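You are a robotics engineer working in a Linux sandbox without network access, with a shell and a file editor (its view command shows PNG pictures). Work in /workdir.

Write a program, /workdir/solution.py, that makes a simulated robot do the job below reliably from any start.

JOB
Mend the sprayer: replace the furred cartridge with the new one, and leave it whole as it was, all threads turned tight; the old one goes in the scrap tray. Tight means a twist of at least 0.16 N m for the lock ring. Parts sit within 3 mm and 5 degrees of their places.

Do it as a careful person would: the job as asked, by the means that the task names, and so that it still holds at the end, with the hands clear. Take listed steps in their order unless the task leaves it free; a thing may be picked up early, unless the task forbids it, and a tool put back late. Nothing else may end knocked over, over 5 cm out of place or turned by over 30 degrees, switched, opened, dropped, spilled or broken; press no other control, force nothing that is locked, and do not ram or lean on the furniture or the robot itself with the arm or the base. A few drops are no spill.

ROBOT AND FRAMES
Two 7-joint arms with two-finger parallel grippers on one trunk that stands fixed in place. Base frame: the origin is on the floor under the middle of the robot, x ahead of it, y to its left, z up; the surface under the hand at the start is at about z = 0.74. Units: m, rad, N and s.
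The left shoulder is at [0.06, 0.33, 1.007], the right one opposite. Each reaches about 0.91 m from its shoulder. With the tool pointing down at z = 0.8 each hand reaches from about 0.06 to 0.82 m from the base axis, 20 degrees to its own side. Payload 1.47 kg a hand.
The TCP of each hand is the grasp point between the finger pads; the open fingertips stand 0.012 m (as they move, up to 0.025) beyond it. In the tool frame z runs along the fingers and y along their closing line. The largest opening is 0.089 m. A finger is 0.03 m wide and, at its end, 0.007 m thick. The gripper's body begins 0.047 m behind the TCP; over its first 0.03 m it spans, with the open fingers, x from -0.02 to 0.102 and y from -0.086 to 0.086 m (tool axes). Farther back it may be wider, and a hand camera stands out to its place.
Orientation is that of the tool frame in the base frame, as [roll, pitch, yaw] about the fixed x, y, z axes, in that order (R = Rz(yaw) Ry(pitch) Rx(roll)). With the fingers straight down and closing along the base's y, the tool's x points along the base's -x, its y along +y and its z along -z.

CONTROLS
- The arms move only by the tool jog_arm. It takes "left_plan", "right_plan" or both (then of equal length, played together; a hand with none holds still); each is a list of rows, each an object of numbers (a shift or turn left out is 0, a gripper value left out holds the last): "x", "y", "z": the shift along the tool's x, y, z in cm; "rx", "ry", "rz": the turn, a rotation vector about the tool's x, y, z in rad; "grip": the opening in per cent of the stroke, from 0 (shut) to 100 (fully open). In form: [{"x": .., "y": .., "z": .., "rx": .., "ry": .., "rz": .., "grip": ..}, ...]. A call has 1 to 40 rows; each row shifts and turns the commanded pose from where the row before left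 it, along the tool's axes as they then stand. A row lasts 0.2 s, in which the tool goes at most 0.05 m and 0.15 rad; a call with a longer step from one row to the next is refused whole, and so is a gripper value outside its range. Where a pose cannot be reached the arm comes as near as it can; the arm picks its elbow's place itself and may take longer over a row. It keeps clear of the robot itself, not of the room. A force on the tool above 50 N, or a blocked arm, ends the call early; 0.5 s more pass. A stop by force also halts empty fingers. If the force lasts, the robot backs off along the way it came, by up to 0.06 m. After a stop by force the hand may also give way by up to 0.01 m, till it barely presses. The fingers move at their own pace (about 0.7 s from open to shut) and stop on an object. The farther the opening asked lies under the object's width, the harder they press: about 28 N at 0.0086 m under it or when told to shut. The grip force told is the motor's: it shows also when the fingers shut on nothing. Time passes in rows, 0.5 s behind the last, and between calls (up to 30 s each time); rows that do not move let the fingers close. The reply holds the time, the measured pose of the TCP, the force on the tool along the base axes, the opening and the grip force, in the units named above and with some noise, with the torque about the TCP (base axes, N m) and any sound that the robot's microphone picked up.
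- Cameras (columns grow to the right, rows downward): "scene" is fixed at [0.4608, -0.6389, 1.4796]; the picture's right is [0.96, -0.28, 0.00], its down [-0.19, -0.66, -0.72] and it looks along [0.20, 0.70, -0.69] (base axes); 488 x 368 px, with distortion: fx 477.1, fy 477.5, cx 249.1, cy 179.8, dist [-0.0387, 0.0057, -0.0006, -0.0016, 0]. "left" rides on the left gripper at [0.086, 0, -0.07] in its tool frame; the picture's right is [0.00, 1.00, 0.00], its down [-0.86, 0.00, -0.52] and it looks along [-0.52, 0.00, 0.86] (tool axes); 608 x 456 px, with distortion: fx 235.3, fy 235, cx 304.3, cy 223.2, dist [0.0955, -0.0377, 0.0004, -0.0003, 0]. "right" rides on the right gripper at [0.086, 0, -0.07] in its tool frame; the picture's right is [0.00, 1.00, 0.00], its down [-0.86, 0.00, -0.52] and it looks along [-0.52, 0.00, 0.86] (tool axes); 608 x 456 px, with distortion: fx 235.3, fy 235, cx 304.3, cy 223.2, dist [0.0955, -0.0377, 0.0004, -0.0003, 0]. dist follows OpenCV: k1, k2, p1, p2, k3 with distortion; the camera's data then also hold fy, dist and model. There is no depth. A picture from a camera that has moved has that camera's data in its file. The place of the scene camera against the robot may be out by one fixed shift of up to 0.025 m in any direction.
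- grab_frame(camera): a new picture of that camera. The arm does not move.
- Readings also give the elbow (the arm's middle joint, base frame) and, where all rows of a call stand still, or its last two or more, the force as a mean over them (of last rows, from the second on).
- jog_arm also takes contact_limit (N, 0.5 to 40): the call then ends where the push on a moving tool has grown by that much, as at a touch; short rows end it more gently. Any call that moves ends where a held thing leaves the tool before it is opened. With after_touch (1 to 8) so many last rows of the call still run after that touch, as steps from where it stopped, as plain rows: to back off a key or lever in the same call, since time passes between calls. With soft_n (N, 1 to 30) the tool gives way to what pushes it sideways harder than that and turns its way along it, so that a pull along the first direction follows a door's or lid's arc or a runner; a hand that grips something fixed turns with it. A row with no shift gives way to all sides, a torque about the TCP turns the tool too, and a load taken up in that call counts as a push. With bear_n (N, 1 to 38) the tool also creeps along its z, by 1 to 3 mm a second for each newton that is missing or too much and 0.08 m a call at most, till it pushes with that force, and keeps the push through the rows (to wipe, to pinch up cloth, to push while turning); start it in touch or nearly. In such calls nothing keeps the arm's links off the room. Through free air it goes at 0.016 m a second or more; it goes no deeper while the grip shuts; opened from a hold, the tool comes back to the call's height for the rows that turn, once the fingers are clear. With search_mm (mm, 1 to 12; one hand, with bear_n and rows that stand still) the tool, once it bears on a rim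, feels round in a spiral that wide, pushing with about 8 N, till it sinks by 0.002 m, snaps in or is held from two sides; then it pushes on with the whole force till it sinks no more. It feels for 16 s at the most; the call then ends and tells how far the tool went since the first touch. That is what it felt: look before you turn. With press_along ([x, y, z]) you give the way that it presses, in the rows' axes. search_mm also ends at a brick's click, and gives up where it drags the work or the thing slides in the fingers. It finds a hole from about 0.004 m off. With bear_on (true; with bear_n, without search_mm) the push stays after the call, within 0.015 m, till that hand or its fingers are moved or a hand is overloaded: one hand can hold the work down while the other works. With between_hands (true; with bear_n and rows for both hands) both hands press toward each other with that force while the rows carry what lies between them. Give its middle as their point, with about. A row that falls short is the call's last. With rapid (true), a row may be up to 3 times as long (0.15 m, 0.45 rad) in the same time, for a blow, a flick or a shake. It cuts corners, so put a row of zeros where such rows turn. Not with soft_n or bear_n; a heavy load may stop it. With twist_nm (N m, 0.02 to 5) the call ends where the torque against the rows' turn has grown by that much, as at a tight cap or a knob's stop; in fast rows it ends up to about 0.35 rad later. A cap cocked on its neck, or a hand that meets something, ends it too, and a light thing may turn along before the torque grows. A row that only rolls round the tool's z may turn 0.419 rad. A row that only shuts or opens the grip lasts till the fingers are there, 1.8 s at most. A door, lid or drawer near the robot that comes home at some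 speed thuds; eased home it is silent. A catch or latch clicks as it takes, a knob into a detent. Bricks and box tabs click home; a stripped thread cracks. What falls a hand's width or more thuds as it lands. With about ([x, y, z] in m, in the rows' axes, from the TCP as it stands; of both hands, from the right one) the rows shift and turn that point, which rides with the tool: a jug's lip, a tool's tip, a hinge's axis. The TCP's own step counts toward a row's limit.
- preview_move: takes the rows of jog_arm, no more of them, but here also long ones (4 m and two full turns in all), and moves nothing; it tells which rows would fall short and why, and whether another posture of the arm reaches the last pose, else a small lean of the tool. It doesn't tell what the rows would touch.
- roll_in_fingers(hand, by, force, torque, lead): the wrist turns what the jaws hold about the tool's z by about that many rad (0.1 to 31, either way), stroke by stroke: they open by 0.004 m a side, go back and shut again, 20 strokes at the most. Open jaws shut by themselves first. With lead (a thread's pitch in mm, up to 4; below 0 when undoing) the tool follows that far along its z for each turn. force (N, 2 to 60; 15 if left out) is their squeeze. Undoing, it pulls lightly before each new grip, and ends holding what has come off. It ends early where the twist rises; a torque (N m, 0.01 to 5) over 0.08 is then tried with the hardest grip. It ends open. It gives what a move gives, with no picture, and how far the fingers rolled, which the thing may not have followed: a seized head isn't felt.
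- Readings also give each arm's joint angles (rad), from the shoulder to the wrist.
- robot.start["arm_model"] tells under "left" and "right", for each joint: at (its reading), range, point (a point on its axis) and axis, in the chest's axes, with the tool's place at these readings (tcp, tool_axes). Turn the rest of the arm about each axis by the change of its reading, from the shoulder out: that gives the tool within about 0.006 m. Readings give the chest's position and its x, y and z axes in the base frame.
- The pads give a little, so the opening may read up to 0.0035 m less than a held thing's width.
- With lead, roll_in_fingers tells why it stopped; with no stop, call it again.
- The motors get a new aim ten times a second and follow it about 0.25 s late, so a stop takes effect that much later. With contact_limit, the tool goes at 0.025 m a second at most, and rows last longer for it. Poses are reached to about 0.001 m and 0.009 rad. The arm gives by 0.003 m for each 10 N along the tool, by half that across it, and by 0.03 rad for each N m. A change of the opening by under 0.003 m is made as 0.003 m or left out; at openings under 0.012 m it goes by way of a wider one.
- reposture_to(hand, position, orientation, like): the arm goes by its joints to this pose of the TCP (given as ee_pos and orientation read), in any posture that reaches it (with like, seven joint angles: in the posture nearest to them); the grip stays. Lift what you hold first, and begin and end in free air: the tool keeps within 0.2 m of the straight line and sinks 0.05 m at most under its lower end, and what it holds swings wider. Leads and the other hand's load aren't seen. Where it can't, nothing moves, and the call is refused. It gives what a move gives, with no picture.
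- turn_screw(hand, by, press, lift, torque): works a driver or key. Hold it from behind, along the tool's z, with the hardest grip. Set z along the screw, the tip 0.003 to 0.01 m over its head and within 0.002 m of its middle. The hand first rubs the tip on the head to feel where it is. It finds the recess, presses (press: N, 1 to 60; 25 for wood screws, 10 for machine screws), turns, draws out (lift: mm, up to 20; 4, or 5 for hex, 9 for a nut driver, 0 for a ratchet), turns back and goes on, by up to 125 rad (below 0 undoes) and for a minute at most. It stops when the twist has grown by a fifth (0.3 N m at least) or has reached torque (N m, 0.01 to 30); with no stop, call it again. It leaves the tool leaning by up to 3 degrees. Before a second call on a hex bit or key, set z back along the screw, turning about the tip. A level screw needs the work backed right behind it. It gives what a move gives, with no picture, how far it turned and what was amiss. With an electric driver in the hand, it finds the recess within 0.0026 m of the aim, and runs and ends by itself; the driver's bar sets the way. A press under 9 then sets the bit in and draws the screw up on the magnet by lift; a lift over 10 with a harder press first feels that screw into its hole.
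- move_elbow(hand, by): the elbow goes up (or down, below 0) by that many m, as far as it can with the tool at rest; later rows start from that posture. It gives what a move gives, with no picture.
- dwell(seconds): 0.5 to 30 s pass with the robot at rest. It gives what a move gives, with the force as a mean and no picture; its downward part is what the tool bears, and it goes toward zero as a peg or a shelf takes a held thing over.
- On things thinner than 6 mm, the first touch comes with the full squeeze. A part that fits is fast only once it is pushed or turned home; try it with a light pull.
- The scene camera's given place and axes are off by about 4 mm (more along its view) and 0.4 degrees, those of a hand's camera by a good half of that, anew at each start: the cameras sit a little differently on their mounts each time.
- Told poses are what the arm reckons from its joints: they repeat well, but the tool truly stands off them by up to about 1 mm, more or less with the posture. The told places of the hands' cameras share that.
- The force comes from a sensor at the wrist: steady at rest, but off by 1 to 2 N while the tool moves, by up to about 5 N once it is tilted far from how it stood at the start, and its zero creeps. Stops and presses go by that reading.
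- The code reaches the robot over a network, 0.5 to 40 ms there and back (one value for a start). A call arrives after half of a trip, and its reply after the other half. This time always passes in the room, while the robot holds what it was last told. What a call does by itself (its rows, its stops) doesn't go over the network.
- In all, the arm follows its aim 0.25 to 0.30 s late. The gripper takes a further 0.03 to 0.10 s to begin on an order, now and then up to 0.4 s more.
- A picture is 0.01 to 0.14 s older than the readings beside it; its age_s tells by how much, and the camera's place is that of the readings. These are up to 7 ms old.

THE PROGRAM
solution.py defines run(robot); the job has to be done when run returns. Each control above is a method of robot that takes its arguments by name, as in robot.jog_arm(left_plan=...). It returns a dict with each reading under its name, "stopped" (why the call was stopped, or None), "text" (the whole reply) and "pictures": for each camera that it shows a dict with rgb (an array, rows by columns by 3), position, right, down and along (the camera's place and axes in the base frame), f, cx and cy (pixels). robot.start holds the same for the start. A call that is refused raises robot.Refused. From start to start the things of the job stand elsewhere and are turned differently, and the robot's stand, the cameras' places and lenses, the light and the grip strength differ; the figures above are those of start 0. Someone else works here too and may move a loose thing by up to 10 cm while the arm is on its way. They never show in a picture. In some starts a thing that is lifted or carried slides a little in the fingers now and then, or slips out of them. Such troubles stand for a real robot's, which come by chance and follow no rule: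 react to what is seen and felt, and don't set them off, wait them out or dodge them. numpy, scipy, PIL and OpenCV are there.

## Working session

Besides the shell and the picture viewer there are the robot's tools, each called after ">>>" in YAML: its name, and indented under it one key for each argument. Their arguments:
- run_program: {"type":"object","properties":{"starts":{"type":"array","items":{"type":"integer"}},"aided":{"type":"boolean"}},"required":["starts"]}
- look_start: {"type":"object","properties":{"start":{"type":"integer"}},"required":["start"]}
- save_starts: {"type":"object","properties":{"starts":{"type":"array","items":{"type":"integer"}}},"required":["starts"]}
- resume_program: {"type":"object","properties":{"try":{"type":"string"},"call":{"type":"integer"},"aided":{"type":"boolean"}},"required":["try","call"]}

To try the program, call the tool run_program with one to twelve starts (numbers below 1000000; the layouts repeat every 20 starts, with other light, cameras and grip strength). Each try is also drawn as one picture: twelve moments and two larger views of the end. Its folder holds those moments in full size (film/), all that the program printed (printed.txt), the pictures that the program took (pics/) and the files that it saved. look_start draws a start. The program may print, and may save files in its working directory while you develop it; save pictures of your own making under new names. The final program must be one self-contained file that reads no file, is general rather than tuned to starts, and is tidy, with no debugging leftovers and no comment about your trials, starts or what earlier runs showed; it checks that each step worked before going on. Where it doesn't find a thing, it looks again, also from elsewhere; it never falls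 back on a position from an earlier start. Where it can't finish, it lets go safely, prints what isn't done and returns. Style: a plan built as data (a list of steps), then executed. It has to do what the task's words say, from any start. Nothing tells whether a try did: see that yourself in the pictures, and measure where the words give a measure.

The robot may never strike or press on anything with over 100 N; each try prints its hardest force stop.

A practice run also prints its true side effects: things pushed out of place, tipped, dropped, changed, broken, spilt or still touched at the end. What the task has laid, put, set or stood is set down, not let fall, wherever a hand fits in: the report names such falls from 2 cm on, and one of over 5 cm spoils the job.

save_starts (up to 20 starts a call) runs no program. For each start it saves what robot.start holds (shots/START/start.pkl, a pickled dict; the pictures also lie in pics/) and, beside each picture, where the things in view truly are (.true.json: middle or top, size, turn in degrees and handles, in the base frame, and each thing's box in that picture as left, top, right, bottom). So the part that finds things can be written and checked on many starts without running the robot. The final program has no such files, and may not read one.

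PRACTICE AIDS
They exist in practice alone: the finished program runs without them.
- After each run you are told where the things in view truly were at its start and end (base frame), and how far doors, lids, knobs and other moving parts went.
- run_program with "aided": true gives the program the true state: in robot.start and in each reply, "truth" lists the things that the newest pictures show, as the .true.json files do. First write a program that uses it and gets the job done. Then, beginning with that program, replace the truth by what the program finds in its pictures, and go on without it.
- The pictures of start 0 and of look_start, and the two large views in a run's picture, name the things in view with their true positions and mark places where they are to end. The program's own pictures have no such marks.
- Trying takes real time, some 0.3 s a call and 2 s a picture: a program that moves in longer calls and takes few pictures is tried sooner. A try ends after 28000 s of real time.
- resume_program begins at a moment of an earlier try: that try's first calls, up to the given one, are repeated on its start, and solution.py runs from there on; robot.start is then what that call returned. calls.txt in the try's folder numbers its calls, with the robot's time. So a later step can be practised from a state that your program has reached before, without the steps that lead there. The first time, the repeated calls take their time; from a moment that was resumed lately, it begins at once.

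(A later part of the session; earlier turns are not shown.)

```bash
cd /workdir && ls -la . dev runs | head -80 && cat dev/aided.py
```

```text
.:
total 40
drwxr-xr-x  7 agent agent  4096 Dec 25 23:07 .
drwxr-xr-x 22 root  root   4096 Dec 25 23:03 ..
drwxr-xr-x  2 agent agent  4096 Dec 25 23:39 dev
drwxr-xr-x  2 agent agent  4096 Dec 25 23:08 pics
drwxr-xr-x 17 agent agent  4096 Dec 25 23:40 runs
drwxr-xr-x 22 agent agent  4096 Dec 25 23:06 shots
-rw-r--r--  1 agent agent 11889 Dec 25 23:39 solution.py
drwxr-xr-x  3 agent agent  4096 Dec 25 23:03 start0

dev:
total 72
drwxr-xr-x 2 agent agent  4096 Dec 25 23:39 .
drwxr-xr-x 7 agent agent  4096 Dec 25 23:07 ..
-rw-r--r-- 1 agent agent 11889 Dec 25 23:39 aided.py
-rw-r--r-- 1 agent agent   707 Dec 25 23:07 e1.py
-rw-r--r-- 1 agent agent   727 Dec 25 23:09 e2.py
-rw-r--r-- 1 agent agent   849 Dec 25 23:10 e3.py
-rw-r--r-- 1 agent agent   985 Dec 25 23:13 e4.py
-rw-r--r-- 1 agent agent   894 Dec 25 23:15 e5.py
-rw-r--r-- 1 agent agent  1742 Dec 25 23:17 e6.py
-rw-r--r-- 1 agent agent  1090 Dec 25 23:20 e7.py
-rw-r--r-- 1 agent agent   491 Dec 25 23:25 e8.py
-rw-r--r-- 1 agent agent   541 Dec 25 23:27 e9.py
-rw-r--r-- 1 agent agent  3922 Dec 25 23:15 lib.py
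-rw-r--r-- 1 agent agent   639 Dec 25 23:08 mont.py
-rw-r--r-- 1 agent agent   780 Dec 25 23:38 sheet.py
-rw-r--r-- 1 agent agent   631 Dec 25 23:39 summ.py

runs:
total 68
drwxr-xr-x 17 agent agent 4096 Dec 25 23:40 .
drwxr-xr-x  7 agent agent 4096 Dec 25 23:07 ..
drwxr-xr-x  4 agent agent 4096 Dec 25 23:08 002_start0
drwxr-xr-x  4 agent agent 4096 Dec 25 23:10 003_start0
drwxr-xr-x  4 agent agent 4096 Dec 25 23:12 004_start0
drwxr-xr-x  4 agent agent 4096 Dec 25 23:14 005_start0
drwxr-xr-x  4 agent agent 4096 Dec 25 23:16 006_start0
drwxr-xr-x  4 agent agent 4096 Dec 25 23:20 007_start0
drwxr-xr-x  4 agent agent 4096 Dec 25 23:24 008_start0
drwxr-xr-x  4 agent agent 4096 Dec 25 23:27 009_start0
drwxr-xr-x  4 agent agent 4096 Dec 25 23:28 010_start0
drwxr-xr-x  4 agent agent 4096 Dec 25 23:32 011_start2
drwxr-xr-x  4 agent agent 4096 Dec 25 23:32 011_start7
drwxr-xr-x  4 agent agent 4096 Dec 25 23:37 012_start2
drwxr-xr-x  4 agent agent 4096 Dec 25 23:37 012_start7
drwxr-xr-x  4 agent agent 4096 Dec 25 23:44 013_start17
drwxr-xr-x  4 agent agent 4096 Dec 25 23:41 013_start7
import numpy as np, pickle, cv2
from scipy.spatial.transform import Rotation as Rot
np.set_printoptions(precision=4, suppress=True, linewidth=200)
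UP=np.array([0,0,1.0]); DOWN=np.diag([-1.0,1.0,-1.0])
def turn(v): return Rot.from_rotvec(v).as_matrix()
def rotvec(R): return Rot.from_matrix(R).as_rotvec()
def wrap(a): return (a+np.pi)%(2*np.pi)-np.pi
def at(p,z): return np.array([p[0],p[1],z])
LOG=[]
class Hand:
    def __init__(s,robot,side,state):
        s.robot,s.side,s.state=robot,side,state
        m=robot.start['arm_model'][side]
        s.shoulder=np.array(robot.start['chest position'])+np.array(m['point'][0])
        s.sign=-np.sign(np.dot(m['axis'][6],m['tool_axes'][2]))
        s.stroke=s.width; s.sync()
    def get(s,k): return s.state['r'][s.side+'_'+k]
    p=property(lambda s:np.array(s.get('ee_pos'),float))
    R=property(lambda s:Rot.from_euler('xyz',s.get('orientation')).as_matrix())
    F=property(lambda s:np.array(s.get('contact_force'),float))
    width=property(lambda s:s.get('width'))
    def sync(s): s.cp,s.cR=s.p,s.R
    def az(s,p): return np.arctan2(p[1]-s.shoulder[1],p[0]-s.shoulder[0])
    def stance(s,p,tilt=0,spin=0): return turn(UP*(s.az(p)+np.pi+spin))@turn([0,tilt,0])@DOWN
    def stretch(s,p,tilt):
        d=np.hypot(*(p[:2]-s.shoulder[:2]))-0.247*np.sin(tilt)-0.076*np.cos(tilt)
        h=p[2]+0.247*np.cos(tilt)-0.076*np.sin(tilt)-s.shoulder[2]
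        return np.hypot(d,h)
    def note(s,tag):
        r=s.state['r']
        extra=[l for l in r['text'].split('\n') if not l.startswith(('left_','right_','chest','t:')) and 'joints allow' not in l and 'as much as was asked' not in l]
        print(s.side[0],tag,'t',r['t'],'p',s.p,'F',s.F,'w',s.width,'gf',s.get('finger_force'),'j7',s.get('joint angles')[6],extra or '')
    def jog(s,rows,**kw):
        s.state['r']=r=s.robot.jog_arm(**{s.side+'_plan':rows},**kw); return r
    def move(s,p,R=None,step=0.035,**kw):
        p=np.array(p,float); R=s.cR if R is None else R
        p0,R0=s.cp,s.cR
        head=lambda M:np.arctan2(M[1,1],M[0,1])
        d=wrap(head(R)-head(R0))
        j=s.get('joint angles')[6]
        d=min((d+k*2*np.pi for k in(-1,0,1)),key=lambda d:abs(j+s.sign*(d-s.az(p)+s.az(p0))))
        rest=rotvec(R0.T@turn(-UP*d)@R)
        n=int(max(1,np.ceil(np.linalg.norm(p-p0)/step),np.ceil((abs(d)+np.linalg.norm(rest))/0.14)))
        P=[(p0+(p-p0)*t,turn(UP*d*t)@R0@turn(rest*t)) for t in np.linspace(0,1,n+1)]
        rows=[dict(zip(('x','y','z','rx','ry','rz'),map(float,[*(Ra.T@(b-a)*100),*rotvec(Ra.T@Rb)]))) for (a,Ra),(b,Rb) in zip(P,P[1:])]
        for i in range(0,n,40):
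            r=s.jog(rows[i:i+40],**kw)
            if r['stopped'] or 'out of reach' in r['text']: break
        s.cp,s.cR=p,R
        e,a=s.p-p,rotvec(s.R@R.T)
        if r['stopped'] or 'out of reach' in r['text']:
            s.note('STOP '+str(p)); s.sync()
        elif 'contact_limit' not in kw:
            s.cp=p+e*(1 if np.linalg.norm(e)>0.002 else 0.3); s.cR=turn(a*(1 if np.linalg.norm(a)>0.012 else 0.2))@R
            if 'heard' in r['text']: s.note('heard')
        return r
    def settle(s,p,R=None):
        R=s.cR if R is None else R
        for k in range(3):
            s.move(p,R)
            if np.linalg.norm(s.p-p)<0.0007: break
    def grip(s,w):
        s.jog([dict(grip=float(np.clip(w/s.stroke*100,0,100)))])
    def pic(s,tag,name=None,cam=None):
        r=s.robot.grab_frame(camera=cam or s.side); r.setdefault('t',s.state['r']['t'])
        pc=r['pictures'][cam or s.side]
        T={t['name']:t for t in r.get('truth') or []}
        f='d%03d.png'%len(LOG); cv2.imwrite(f,pc['rgb'][:,:,::-1])
        LOG.append(dict(tag=tag,name=name,side=s.side,file=f,cam={k:v for k,v in pc.items() if k!='rgb'},p=s.p,R=s.R,w=s.width,truth=T,t=r['t']))
        pickle.dump(LOG,open('log.pkl','wb'))
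        K=s.state['known']
        for n,t in T.items():
            c=np.array(t.get('centre',t.get('top')))
            if n in K and n!=name and np.linalg.norm(c-K[n][0])>0.004: print('   MOVED',n,K[n][0],c,t.get('tilt'),'t',r['t'],'hand',s.p)
            K[n]=(c,t.get('tilt'))
        if name in T and tag.startswith('held'):
            print('   ',tag,name,'t',r['t'],'in hand',s.R.T@(np.array(T[name]['centre'])-s.p)*1000,'tilt',T[name]['tilt'],'w',s.width,s.get('finger_force'))
        return T
PARTS={'rubber bumper':dict(d=.059,h=.024,seat=.828,hold=.024,close=.049),'lock ring':dict(d=.056,h=.037,seat=.808,hold=.025,close=0),
 'spray rose':dict(d=.041,h=.02,seat=.830,hold=.026,close=0),'swirl ring':dict(d=.034,h=.021,seat=.818,hold=.027,close=0),
 'furred cartridge':dict(d=.018,h=.04,seat=.798,hold=.048,close=0),'new cartridge':dict(d=.018,h=.04,seat=.798,hold=.048,close=0)}
class Lost(Exception): pass
def run(robot):
    try: job(robot)
    except Lost as e: print('LOST',e)
def job(robot):
    st=dict(r=robot.start,known={}); K=st['known']
    for t in robot.start['truth']: K[t['name']]=(np.array(t.get('centre',t.get('top'))),t.get('tilt'))
    L,Rh=Hand(robot,'left',st),Hand(robot,'right',st)
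    S=K['rubber bumper'][0].copy(); SAFE=0.905
    def rest(h):
        p=at(h.shoulder+[0.3,0.08*np.sign(h.shoulder[1]),0],1.0)
        if h.p[2]<0.9: h.move(at(h.cp,SAFE))
        h.move(p,h.stance(p))
    for h in (L,Rh):
        p=at(h.shoulder+[0.38,-0.2*np.sign(h.shoulder[1]),0],1.04)
        h.move(p,h.stance(p,0.45)); h.pic('survey'); rest(h)
    def tilt_for(h,pts):
        for t in np.arange(0,0.8,0.1):
            if all(h.stretch(p,t)<0.634 for p in pts): return t
        return 9
    W=L if tilt_for(L,[at(S,SAFE)])==0 else Rh
    print('work',W.side,L.stretch(at(S,SAFE),0),Rh.stretch(at(S,SAFE),0))
    cur=[W]
    def use(h):
        if cur[0] is not h: rest(cur[0]); cur[0]=h
    def over(h,p,R):
        if h.cp[2]<SAFE-0.002: h.move(at(h.cp,SAFE),step=0.02)
        return h.move(at(p,SAFE),R)
    def two(h,name,c,R,tag):
        out=-R[:2,0]/np.linalg.norm(R[:2,0]); z=c[2]+PARTS[name]['h']/2+0.045
        over(h,c[:2]+0.07*out,R); h.move(at(c[:2]+0.07*out,max(z,0.84))); h.pic(tag+'A',name)
        if np.linalg.norm(K[name][0]-c)>0.004: return False
        h.move(at(c,max(z,0.84))); h.move(at(c,z-0.01)); h.pic(tag+'B',name)
        return np.linalg.norm(K[name][0]-c)<0.004
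    def stroke(h,a,**kw):
        n=int(np.ceil(abs(a)/0.148))
        r=h.jog([dict(rz=a/n,z=0.2*a/n/(2*np.pi))]*n,**kw); h.sync(); return r
    def back(h,p,a):
        h.grip(0.07); h.sync(); h.move(p,h.stance(S,0,a)); h.settle(p,h.stance(S,0,a))
    def Tz(h): return h.get('ft_torque')[2]
    def unscrew(h,g,R):
        done=0
        for k,(a0,a1) in enumerate([(0,2.7),(-2.7,2.7),(-2.7,2.7),(-2.7,0),(-2.7,0),(-2.7,0)]):
            if k: back(h,g+UP*min(done/2/np.pi*0.002,0.005),a0)
            h.grip(0); 
            if k==0: stroke(h,-0.05); print('   breakaway',Tz(h))
            stroke(h,a0-a1); done+=a1-a0; h.note('stroke %.1f T %.2f'%(done,Tz(h)))
            if k>=3:
                z=h.p[2]; f=h.F[2]; h.move(h.cp+UP*0.004,step=0.002); print('   pull',h.p[2]-z,h.F[2]-f)
                if h.p[2]-z>0.0028 and h.F[2]-f>-3: return
        raise Lost('unscrew')
    def screw(h):
        g=h.p.copy(); done=0
        for k,(a0,a1) in enumerate([(0,-2.7),(2.7,-2.7),(2.7,-2.7),(2.7,-2.7),(2.7,-2.7)]):
            if k: back(h,g-UP*done/2/np.pi*0.002,a0); h.grip(0)
            j=h.get('joint angles')[6]
            r=stroke(h,a0-a1,twist_nm=0.09); done+=abs(h.get('joint angles')[6]-j); h.note('stroke %.1f T %.2f %s'%(done,Tz(h),r['stopped']))
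            if r['stopped']:
                for i in range(15):
                    h.jog([dict(rz=0.04)]); print('   T',Tz(h),h.get('joint angles')[6])
                    if Tz(h)>0.25: return
    def pick(h,name,tilt,first=False):
        P=PARTS[name]
        for k in range(3):
            c=K[name][0] if name in K else at(S,P['seat']+P['h']/2)
            h.pic('x') if name not in K else None
            K.setdefault(name,(c,0))
            wall=name=='rubber bumper' and not first
            R=h.stance(c,tilt); h.grip(min(P['d']+0.022,1))
            if not two(h,name,c,R,'stack' if first else 'loose'): continue
            if (K[name][1] or 0)>10: raise Lost(name+' lies '+str(K[name]))
            c=K[name][0]; g=at(c,c[2]-P['h']/2+P['hold']+0.002*(tilt>0))
            if wall: g=at(c+0.025*R[:,1],c[2]+0.012+0.0155); h.grip(0.024); h.move(g+UP*0.02,R)
            h.settle(g,R); h.pic('between',name)
            if np.linalg.norm(K[name][0]-c)>0.003: continue
            if name=='lock ring' and first: unscrew(h,g,R)
            elif wall: h.grip(0)
            else: h.grip(P['close'])
            h.pic('held0',name)
            return R
        raise Lost('pick')
    def carry(h,name,p,R):
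        r=h.move(at(h.cp,SAFE),step=0.015); h.pic('held1',name)
        if not r['stopped'] and h.width>0.004: r=h.move(at(p,SAFE),R,step=0.025); h.pic('held2',name)
        if r['stopped'] or h.width<0.004:
            robot.dwell(seconds=2); h.pic('dropped',name); h.pic('dropped',name,'scene'); print('   DROP',name,K[name]); return False
        return True
    def put(h,name,p,z,R,stack=False):
        P=dict(PARTS[name]); wall=name=='rubber bumper' and stack; p0=p
        if wall: p=p+0.025*R[:,1]; P['hold']=0.0395; P['d']=-0.003
        if not carry(h,name,p,R): return False
        top=z+P['hold']+(0.02 if not stack else {'lock ring':0.045,'new cartridge':0.028,'swirl ring':0.026,'spray rose':0.015,'rubber bumper':0.028}[name])
        r=h.move(at(p,top),R); T=h.pic('held3',name)
        if r['stopped']: print('   DROP',name,K[name]); return False
        if stack:
            h.settle(at(h.p[:2]+p0[:2]-K[name][0][:2],top),R)
        h.move(at(h.cp,z+P['hold']-0.004+(0.004 if name=='lock ring' and stack else 0.013 if wall else 0)),step=0.002,contact_limit=4 if not stack else 10); h.note('down %s %.1f'%(name,(h.p[2]-z-P['hold'])*1000))
        h.pic('held4',name)
        if name=='lock ring' and stack:
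            screw(h)
        h.grip(min(P['d']+0.025,1)); h.sync(); h.move(at(h.cp,z+P['h']+0.04)); h.move(at(p0,h.cp[2]),R); h.pic('after',name)
        return True
    # calibration views
    R=W.stance(S); over(W,S,R); W.pic('cal','rubber bumper')
    for sp in (-2.4,-0.8,0.8,2.4,0):
        W.move(at(S,0.875),W.stance(S,0,sp)); W.pic('cal','rubber bumper')
    names=['rubber bumper','lock ring','spray rose','swirl ring']
    z0=0.74
    cand=[np.array([S[0]-a,S[1]-b,0]) for a,b in [(0.21,0.02),(0.17,0.11),(0.08,0.11),(0.26,0.11)]] if W is L else [np.array([S[0]-a,S[1]-b,0]) for a,b in [(0.21,0.02),(0.25,0.11),(0.11,-0.04),(0.17,0.11)]]
    for name,c in zip(names,cand):
        pick(W,name,0,True)
        if not put(W,name,c,z0,W.stance(c)): raise Lost('dropped in taking apart')
    def best(pts):
        return min(((tilt_for(h,pts)+(0 if h is W else 0.15),h) for h in (L,Rh)),key=lambda a:a[0])[1]
    D=K['scrap tray'][0]
    pts=[at(S,SAFE),at(D,SAFE)]; h=best(pts); t=tilt_for(h,pts); use(h); print('scrap',h.side,t)
    pick(h,'furred cartridge',t,True); D=K['scrap tray'][0]; 
    if not put(h,'furred cartridge',D,0.744,h.stance(D,t)): raise Lost('old dropped')
    for name in ['new cartridge']+names[::-1]:
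        for k in range(3):
            pts=[at(S,SAFE),at(K[name][0],SAFE)]; h=best(pts) if name!='lock ring' else W; t=tilt_for(h,pts); use(h)
            if name=='new cartridge':
                R=h.stance(S,t); over(h,S,R); h.move(at(S,0.87)); h.pic('bore')
            pick(h,name,t)
            if put(h,name,S,PARTS[name]['seat'],h.stance(S,t),True): break
        print('   placed',name,K[name])
    use(W); R=W.stance(S); W.grip(0.047); W.settle(at(S,0.882),R)
    W.jog([dict(z=0)]*14,bear_n=24,soft_n=2); W.note('press'); W.sync(); W.move(at(W.cp,0.89)); W.move(at(W.cp,0.89)); W.grip(0.08); W.settle(at(S,0.89),R); W.pic('end','rubber bumper'); print(K['rubber bumper'])
    rest(W)
```

```bash
cd /workdir && cat dev/summ.py dev/sheet.py dev/mont.py; ls runs/013_start17 | head -30; cat runs/013_start17/printed.txt | head -150
```

```text
import sys,re
for f in sys.argv[1:]:
    print('==',f); last=None
    for l in open(f+'/printed.txt'):
        l=re.sub(' +',' ',l.rstrip())
        m=re.search(r'(held\d) (.*) t (\S+) in hand \[(.*)\] tilt (\S+)',l)
        if m:
            v=[float(x) for x in m[4].split()]
            if m[1]!='held0' and last and (max(abs(a-b) for a,b in zip(v,last[0]))>1.8 or abs(int(m[5])-last[1])>2): print('  SLIDE',m[1],m[2],m[3],[round(a-b,1) for a,b in zip(v,last[0])],m[5])
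            last=(v,int(m[5]))
        elif any(k in l for k in('MOVED','DROP','LOST','thud','left the tool','out of reach','Error','crack')): print(l[:220])
import sys,pickle,cv2,numpy as np
# sheet.py run idx... 
def sheet(run,idx,out='/workdir/pics/v.png',cols=6,crop=(174,50,434,400),sc=1.2):
    L=pickle.load(open(run+'/log.pkl','rb')); T=[]
    for i in idx:
        im=cv2.imread(run+'/'+L[i]['file'])
        if crop and im.shape[1]==608: im=im[crop[1]:crop[3],crop[0]:crop[2]]
        elif crop: im=cv2.resize(im,(crop[2]-crop[0],crop[3]-crop[1]))
        im=cv2.resize(im,None,fx=sc,fy=sc,interpolation=cv2.INTER_CUBIC)
        cv2.putText(im,'%d %s %s'%(i,L[i]['tag'],L[i]['name']),(3,14),0,0.5,(0,255,255),1); T.append(im)
    while len(T)%cols: T.append(T[0]*0)
    cv2.imwrite(out,np.vstack([np.hstack(T[k:k+cols]) for k in range(0,len(T),cols)]))
if __name__=='__main__': sheet(sys.argv[1],[int(a) for a in sys.argv[2:]])
import sys
from PIL import Image
# usage: mont.py out cols scale rot crop files...
out,cols,scale,rot,crop=sys.argv[1],int(sys.argv[2]),float(sys.argv[3]),int(sys.argv[4]),sys.argv[5]
ims=[Image.open(f).convert('RGB') for f in sys.argv[6:]]
if crop!='-': ims=[i.crop(tuple(map(int,crop.split(',')))) for i in ims]
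if rot: ims=[i.rotate(rot,expand=True) for i in ims]
ims=[i.resize((int(i.width*scale),int(i.height*scale)),Image.BICUBIC) for i in ims]
w=max(i.width for i in ims);h=max(i.height for i in ims)
W=Image.new('RGB',(w*cols,h*((len(ims)+cols-1)//cols)))
for k,i in enumerate(ims): W.paste(i,(w*(k%cols),h*(k//cols)))
W.save(out)
calls.txt
d000.png
d001.png
d002.png
d003.png
d004.png
d005.png
d006.png
d007.png
d008.png
d009.png
d010.png
d011.png
d012.png
d013.png
d014.png
d015.png
d016.png
d017.png
d018.png
d019.png
d020.png
d021.png
d022.png
d023.png
d024.png
d025.png
d026.png
d027.png
d028.png
work left 0.6010201558009475 0.674768549255166
    held0 rubber bumper t 45.9 in hand [ 0.4054  0.2758 11.7004] tilt 0 w 0.0588 25.5
l heard t 47.3 p [0.6692 0.0805 0.9042] F [ 0.  -0.1 -1. ] w 0.0588 gf 25.1 j7 -0.119 ['heard: pop']
    held1 rubber bumper t 47.3 in hand [-0.3739 -0.3921 11.1998] tilt 0 w 0.0588 25.1
    held2 rubber bumper t 49.7 in hand [ 0.849   0.0005 11.2969] tilt 0 w 0.0588 25.3
    held3 rubber bumper t 51.1 in hand [ 0.2479 -0.6261 11.7028] tilt 0 w 0.0588 25.9
l STOP [0.4601 0.0599 0.76  ] t 54.1 p [0.4605 0.0599 0.7634] F [0.3 0.  0.4] w 0.0588 gf 25.2 j7 -0.133 
l down rubber bumper -0.6 t 54.1 p [0.4605 0.0599 0.7634] F [0.3 0.  0.4] w 0.0588 gf 25.2 j7 -0.133 
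    held4 rubber bumper t 54.1 in hand [ 0.3345 -0.3228 11.4019] tilt 0 w 0.0588 25.2
   breakaway -0.29
l stroke 2.7 T -0.02 t 71.6 p [0.6703 0.0802 0.8344] F [ 0.1 -0.3  2.7] w 0.056 gf 27.7 j7 2.429 
l stroke 8.1 T 0.03 t 94.5 p [0.67   0.0804 0.8351] F [-0.3  0.1  1.9] w 0.056 gf 27.7 j7 2.382 
l stroke 13.5 T -0.01 t 115.6 p [0.67   0.0805 0.8369] F [-1.9  0.6  4.7] w 0.0552 gf 27.7 j7 2.382 
l stroke 16.2 T 0.04 t 132.2 p [0.67   0.0804 0.8386] F [ 1.  -0.8  2.7] w 0.0552 gf 28.0 j7 -0.126 
   pull 0.0023999999999999577 -3.2
l stroke 18.9 T 0.01 t 146.9 p [0.6705 0.0803 0.8388] F [ 0.1 -0.6  0.1] w 0.0556 gf 27.9 j7 -0.131 
   pull 0.0035000000000000586 -0.9
    held0 lock ring t 148.1 in hand [-0.7074 -0.175   6.2991] tilt 1 w 0.0556 27.5
    held1 lock ring t 149.7 in hand [-0.3762 -0.4239  6.8977] tilt 1 w 0.0552 26.4
    held2 lock ring t 152.1 in hand [-0.1513 -0.3489  7.1018] tilt 0 w 0.0552 26.8
    held3 lock ring t 153.5 in hand [-0.5194 -0.305   6.5029] tilt 0 w 0.0552 26.7
l STOP [ 0.5004 -0.0299  0.761 ] t 156.4 p [ 0.5005 -0.0309  0.7652] F [ 0.1 -0.2  0.3] w 0.0552 gf 26.7 j7 -0.113 
l down lock ring 0.2 t 156.4 p [ 0.5005 -0.0309  0.7652] F [ 0.1 -0.2  0.3] w 0.0552 gf 26.7 j7 -0.113 
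    held4 lock ring t 156.4 in hand [-0.9419 -0.3641  6.2032] tilt 0 w 0.0552 26.7
    held0 spray rose t 169.7 in hand [ 0.4542 -0.2929 15.299 ] tilt 0 w 0.0404 28.0
    held1 spray rose t 171.3 in hand [ 0.4003 -0.1623 15.3991] tilt 0 w 0.0404 27.9
    held2 spray rose t 173.1 in hand [ 0.8453  0.0564 14.7008] tilt 0 w 0.0404 27.8
    held3 spray rose t 174.5 in hand [ 0.2851 -0.2166 15.1011] tilt 0 w 0.0404 28.3
l STOP [ 0.5902 -0.03    0.762 ] t 177.8 p [ 0.5906 -0.0305  0.7652] F [ 0.6 -0.4  0.2] w 0.0404 gf 28.3 j7 -0.126 
l down spray rose -0.8 t 177.8 p [ 0.5906 -0.0305  0.7652] F [ 0.6 -0.4  0.2] w 0.0404 gf 28.3 j7 -0.126 
    held4 spray rose t 177.8 in hand [ 0.5971  0.1964 15.2005] tilt 0 w 0.0404 28.3
    held0 swirl ring t 191.6 in hand [ 0.5385 -0.0136 16.2   ] tilt 0 w 0.0336 27.8
    held1 swirl ring t 193.0 in hand [ 0.3534  0.0616 17.    ] tilt 0 w 0.0336 27.6
    held2 swirl ring t 196.0 in hand [ 0.485   0.6076 16.6023] tilt 0 w 0.0328 27.9
    held3 swirl ring t 197.4 in hand [ 0.0736  0.2377 16.6996] tilt 0 w 0.0328 28.2
l STOP [ 0.41   -0.0299  0.763 ] t 200.4 p [ 0.4103 -0.0298  0.7673] F [-0.1 -0.4  0.3] w 0.0328 gf 28.4 j7 -0.089 
l down swirl ring 0.3 t 200.4 p [ 0.4103 -0.0298  0.7673] F [-0.1 -0.4  0.3] w 0.0328 gf 28.4 j7 -0.089 
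    held4 swirl ring t 200.4 in hand [ 0.6308 -0.3375 16.3006] tilt 0 w 0.0328 28.4
scrap right 0.2
    held0 furred cartridge t 222.7 in hand [-5.6941  0.7879 29.7622] tilt 0 w 0.0176 28.2
    held1 furred cartridge t 224.1 in hand [-6.1495  0.3145 29.364 ] tilt 0 w 0.0176 27.9
    held2 furred cartridge t 226.6 in hand [-5.4393  0.0076 29.5085] tilt 0 w 0.0176 28.2
    held3 furred cartridge t 228.0 in hand [-5.9778  0.4496 29.9072] tilt 0 w 0.0176 28.1
r STOP [ 0.6899 -0.1599  0.788 ] t 230.7 p [ 0.6905 -0.1596  0.7943] F [0.6 0.1 0.3] w 0.0176 gf 27.9 j7 -0.161 
r down furred cartridge 2.3 t 230.7 p [ 0.6905 -0.1596  0.7943] F [0.6 0.1 0.3] w 0.0176 gf 27.9 j7 -0.161 
    held4 furred cartridge t 230.7 in hand [-5.4217 -0.3397 29.8193] tilt 0 w 0.0176 27.9
    held0 new cartridge t 252.8 in hand [-0.7918 -0.1744 27.1986] tilt 0 w 0.018 28.1
    held1 new cartridge t 255.2 in hand [-0.4958 -0.2197 27.4992] tilt 0 w 0.018 28.0
    held2 new cartridge t 257.1 in hand [-0.3155 -0.0221 27.2   ] tilt 0 w 0.018 28.3
    held3 new cartridge t 258.8 in hand [-1.0164  0.2444 26.5984] tilt 0 w 0.018 27.8
l STOP [0.6711 0.0799 0.842 ] t 262.9 p [0.6709 0.0796 0.8618] F [-0.1  0.  -0.5] w 0.018 gf 27.9 j7 -0.14 
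l down new cartridge 15.8 t 262.9 p [0.6709 0.0796 0.8618] F [-0.1  0.  -0.5] w 0.018 gf 27.9 j7 -0.14 
    held4 new cartridge t 262.9 in hand [-0.9845 -0.0715 26.7999] tilt 0 w 0.018 27.9
   placed new cartridge (array([0.67 , 0.08 , 0.818]), 0)
    held0 swirl ring t 274.9 in hand [-0.2221 -0.0672 15.7996] tilt 0 w 0.0328 27.7
    held1 swirl ring t 277.4 in hand [-0.7953 -0.1966 16.9973] tilt 0 w 0.0328 28.0
    held2 swirl ring t 280.4 in hand [-0.7615 -0.0347 16.6   ] tilt 0 w 0.0328 27.8
    held3 swirl ring t 282.0 in hand [-0.5934  0.1437 16.6999] tilt 0 w 0.0328 27.4
l down swirl ring -0.2 t 287.2 p [0.6712 0.0795 0.8448] F [-1.7  0.7  6.1] w 0.0328 gf 28.1 j7 -0.138 
    held4 swirl ring t 287.2 in hand [-0.4367 -0.3628 15.799 ] tilt 0 w 0.0328 28.1
   placed swirl ring (array([0.671, 0.08 , 0.829]), 0)
    held0 spray rose t 300.8 in hand [-0.7211 -0.001  16.3   ] tilt 0 w 0.0404 28.0
    held1 spray rose t 303.4 in hand [-1.1337  0.2815 15.9002] tilt 0 w 0.0404 28.0
    held2 spray rose t 305.1 in hand [-1.229   0.0587 16.5026] tilt 0 w 0.0404 27.8
    held3 spray rose t 306.7 in hand [-1.1584 -0.278  16.2022] tilt 0 w 0.0404 27.5
l down spray rose 0.3 t 311.0 p [0.6716 0.079  0.8563] F [ 0.8 -0.5  4.9] w 0.0404 gf 28.0 j7 -0.126 
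    held4 spray rose t 311.0 in hand [-0.5878  0.2016 16.2992] tilt 0 w 0.0404 28.0
   placed spray rose (array([0.67 , 0.079, 0.84 ]), 0)
    held0 lock ring t 324.8 in hand [0.2826 0.5303 6.7007] tilt 0 w 0.0548 27.9
    held1 lock ring t 327.4 in hand [ 0.0014 -0.1382  6.3001] tilt 0 w 0.0548 28.0
    held2 lock ring t 329.8 in hand [ 0.2269 -0.1957  6.5008] tilt 0 w 0.0548 27.8
    held3 lock ring t 330.7 in hand [-0.4921  0.4344  6.1975] tilt 0 w 0.0548 27.6
l STOP [0.6707 0.0802 0.833 ] t 336.4 p [0.6699 0.0801 0.844 ] F [ 0.4 -0.1 -0.1] w 0.0548 gf 27.7 j7 -0.112 
l down lock ring 11.0 t 336.4 p [0.6699 0.0801 0.844 ] F [ 0.4 -0.1 -0.1] w 0.0548 gf 27.7 j7 -0.112 
    held4 lock ring t 336.4 in hand [ 0.1064  0.0738 12.0001] tilt 0 w 0.0548 27.7
l stroke 2.5 T 0.01 None t 341.2 p [0.6701 0.0802 0.8431] F [-0.2 -0.2 -2.9] w 0.0548 gf 28.1 j7 -2.606 
l stroke 7.5 T -0.04 None t 365.3 p [0.6706 0.0803 0.8419] F [ 0.5 -0.6  0.1] w 0.0556 gf 27.4 j7 -2.608 
l stroke 12.5 T 0.04 None t 387.3 p [0.6703 0.0799 0.8407] F [ 3.4 -0.8  0.1] w 0.056 gf 27.7 j7 -2.602 
l stroke 14.3 T -0.10 stopped in row 15 (left hand): the torque grew by the amount asked; the commanded pose is now the measured one t 404.1 p [0.6697 0.0803 0.8398] F [ 0.3  0.6 -0.1] w 0.0556 gf 27.8 j7 0.66 ['stopped in row 15 (left hand): the torque grew by the amount asked; the commanded pose is now the measured one']
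   T 0.17 0.635
   T 0.17 0.593
   T 0.22 0.562
   T 0.24 0.522
   T 0.27 0.489
   placed lock ring (array([0.67 , 0.08 , 0.827]), 0)
    held0 rubber bumper t 422.2 in hand [ -0.2899 -24.8658  28.0859] tilt 0 w 0.0092 28.5
    held1 rubber bumper t 424.6 in hand [ -0.3738 -24.8096  27.5861] tilt 0 w 0.0092 28.5
    held2 rubber bumper t 427.2 in hand [  0.1161 -25.1935  28.1401] tilt 0 w 0.0092 27.7
    held3 rubber bumper t 428.0 in hand [ -0.0645 -25.5635  28.0407] tilt 0 w 0.0092 27.5
l down rubber bumper 8.7 t 431.3 p [0.66   0.0567 0.8762] F [ 0.5  0.3 -0.4] w 0.0092 gf 28.1 j7 -0.061 
    held4 rubber bumper t 431.3 in hand [ -0.531  -24.9266  28.2403] tilt 0 w 0.0092 28.1
   placed rubber bumper (array([0.67 , 0.08 , 0.842]), 0)
l press t 440.6 p [0.6705 0.0791 0.8744] F [-0.5 -0.3 24.6] w 0.0476 gf 6.9 j7 -0.099 ['heard: snap']
l STOP [0.6705 0.0791 0.89  ] t 442.1 p [0.668  0.079  0.8758] F [ 0.2 -0.5  1. ] w 0.0472 gf 0.1 j7 -0.098 ['stopped in row 1 (left hand): the held thing left the tool; the commanded pose is now the measured one']
(array([0.67, 0.08, 0.84]), 0)
```

```bash
cd /workdir && python3 -c "
import pickle
L=pickle.load(open('runs/013_start17/log.pkl','rb'))
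print(' | '.join('%d %s %s'%(i,l['tag'],(l['name'] or '')[:6]) for i,l in enumerate(L)))
print(L[0]['cam']); print(L[0]['truth'])
"
python3 dev/mont.py pics/v.png 2 1.3 0 - runs/013_start17/d000.png runs/013_start17/d001.png runs/013_start17/d002.png runs/013_start17/d003.png
```

```text
0 survey  | 1 survey  | 2 cal rubber | 3 cal rubber | 4 cal rubber | 5 cal rubber | 6 cal rubber | 7 cal rubber | 8 stackA rubber | 9 stackB rubber | 10 between rubber | 11 held0 rubber | 12 held1 rubber | 13 held2 rubber | 14 held3 rubber | 15 held4 rubber | 16 after rubber | 17 stackA lock r | 18 stackB lock r | 19 between lock r | 20 held0 lock r | 21 held1 lock r | 22 held2 lock r | 23 held3 lock r | 24 held4 lock r | 25 after lock r | 26 stackA spray  | 27 stackB spray  | 28 between spray  | 29 held0 spray  | 30 held1 spray  | 31 held2 spray  | 32 held3 spray  | 33 held4 spray  | 34 after spray  | 35 stackA swirl  | 36 stackB swirl  | 37 between swirl  | 38 held0 swirl  | 39 held1 swirl  | 40 held2 swirl  | 41 held3 swirl  | 42 held4 swirl  | 43 after swirl  | 44 stackA furred | 45 stackB furred | 46 between furred | 47 held0 furred | 48 held1 furred | 49 held2 furred | 50 held3 furred | 51 held4 furred | 52 after furred | 53 bore  | 54 looseA new ca | 55 looseB new ca | 56 between new ca | 57 held0 new ca | 58 held1 new ca | 59 held2 new ca | 60 held3 new ca | 61 held4 new ca | 62 after new ca | 63 looseA swirl  | 64 looseB swirl  | 65 between swirl  | 66 held0 swirl  | 67 held1 swirl  | 68 held2 swirl  | 69 held3 swirl  | 70 held4 swirl  | 71 after swirl  | 72 looseA spray  | 73 looseB spray  | 74 between spray  | 75 held0 spray  | 76 held1 spray  | 77 held2 spray  | 78 held3 spray  | 79 held4 spray  | 80 after spray  | 81 looseA lock r | 82 looseB lock r | 83 between lock r | 84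 held0 lock r | 85 held1 lock r | 86 held2 lock r | 87 held3 lock r | 88 held4 lock r | 89 after lock r | 90 looseA rubber | 91 looseB rubber | 92 between rubber | 93 held0 rubber | 94 held1 rubber | 95 held2 rubber | 96 held3 rubber | 97 held4 rubber | 98 after rubber | 99 end rubber
{'position': array([0.4816, 0.1084, 1.1395]), 'right': array([-0.469 , -0.8831,  0.0053]), 'down': array([-0.8791,  0.4674,  0.0933]), 'along': array([-0.0849,  0.0391, -0.9956]), 'f': 235.3, 'cx': 304.3, 'cy': 223.2, 'fy': 235.0, 'dist': array([ 0.0955, -0.0377,  0.0004, -0.0003,  0.    ]), 'model': 'radial', 'age_s': 0.024}
{'new cartridge': {'name': 'new cartridge', 'centre': [0.624, 0.247, 0.764], 'size': [0.018, 0.018, 0.04], 'yaw': -100.0, 'tilt': 0, 'foot_top_z': [0.744, 0.784]}, 'spray rose': {'name': 'spray rose', 'centre': [0.67, 0.08, 0.84], 'size': [0.041, 0.041, 0.02], 'yaw': -90.0, 'tilt': 0, 'foot_top_z': [0.83, 0.85]}, 'lock ring': {'name': 'lock ring', 'centre': [0.67, 0.08, 0.827], 'size': [0.056, 0.056, 0.037], 'yaw': -90.0, 'tilt': 0, 'foot_top_z': [0.808, 0.845]}, 'rubber bumper': {'name': 'rubber bumper', 'centre': [0.67, 0.08, 0.84], 'size': [0.059, 0.059, 0.024], 'yaw': -90.0, 'tilt': 0, 'foot_top_z': [0.828, 0.852]}, 'spray scrap': {'name': 'spray scrap', 'top': [0.69, -0.16, 0.744], 'size': [0.124, 0.104], 'yaw': -90.0}, 'scrap tray': {'name': 'scrap tray', 'centre': [0.69, -0.16, 0.755], 'size': [0.13, 0.11, 0.03], 'yaw': -90.0, 'tilt': 0, 'foot_top_z': [0.74, 0.77]}, 'white parts tray': {'name': 'white parts tray', 'centre': [0.701, 0.314, 0.746], 'size': [0.26, 0.24, 0.013], 'yaw': -100.0, 'tilt': 0, 'foot_top_z': [0.74, 0.753]}}
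```

View /workdir/pics/v.png

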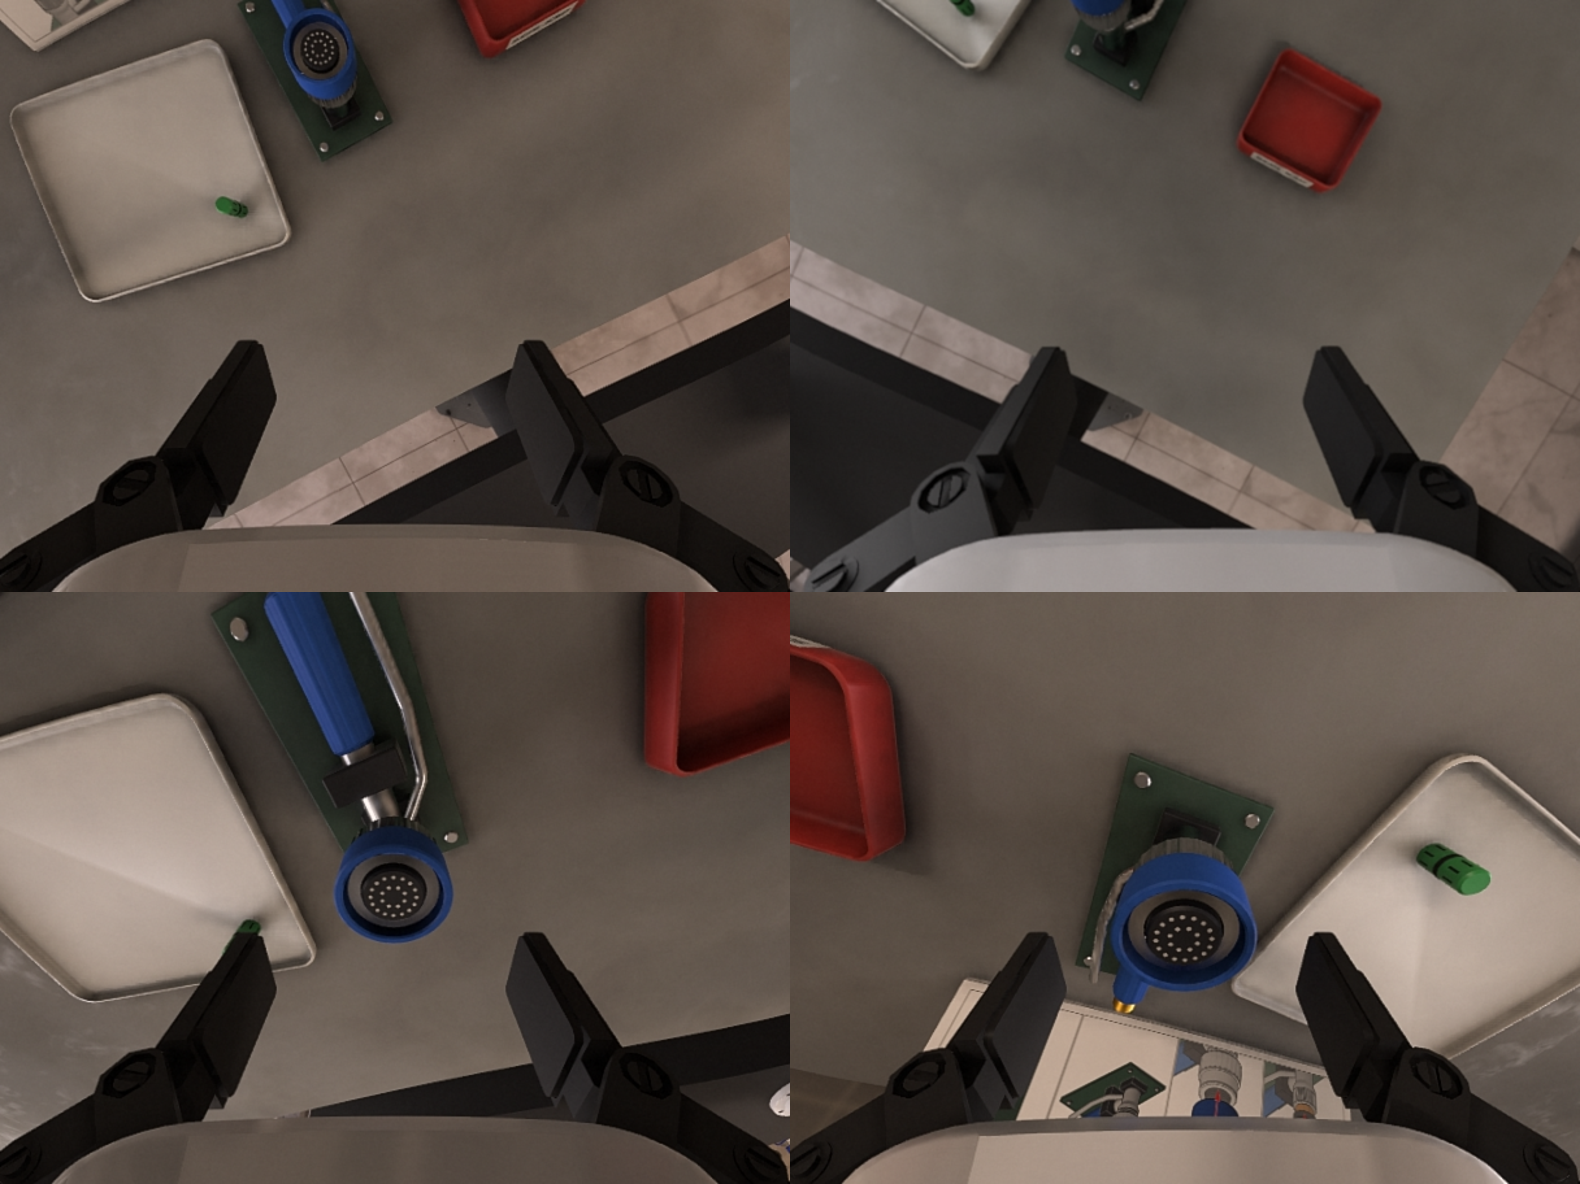

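```bash
cd /workdir && python3 dev/sheet.py runs/013_start17 8 9 17 18 26 27 35 36 44 45 53 54 55 63 64 72 73 81 && cp pics/v.png pics/v1.png && python3 dev/sheet.py runs/013_start17 82 90 91 13 22 31 40 49 59 60 69 78 87 96 62 71 80 99
```

```text
(no output)
```

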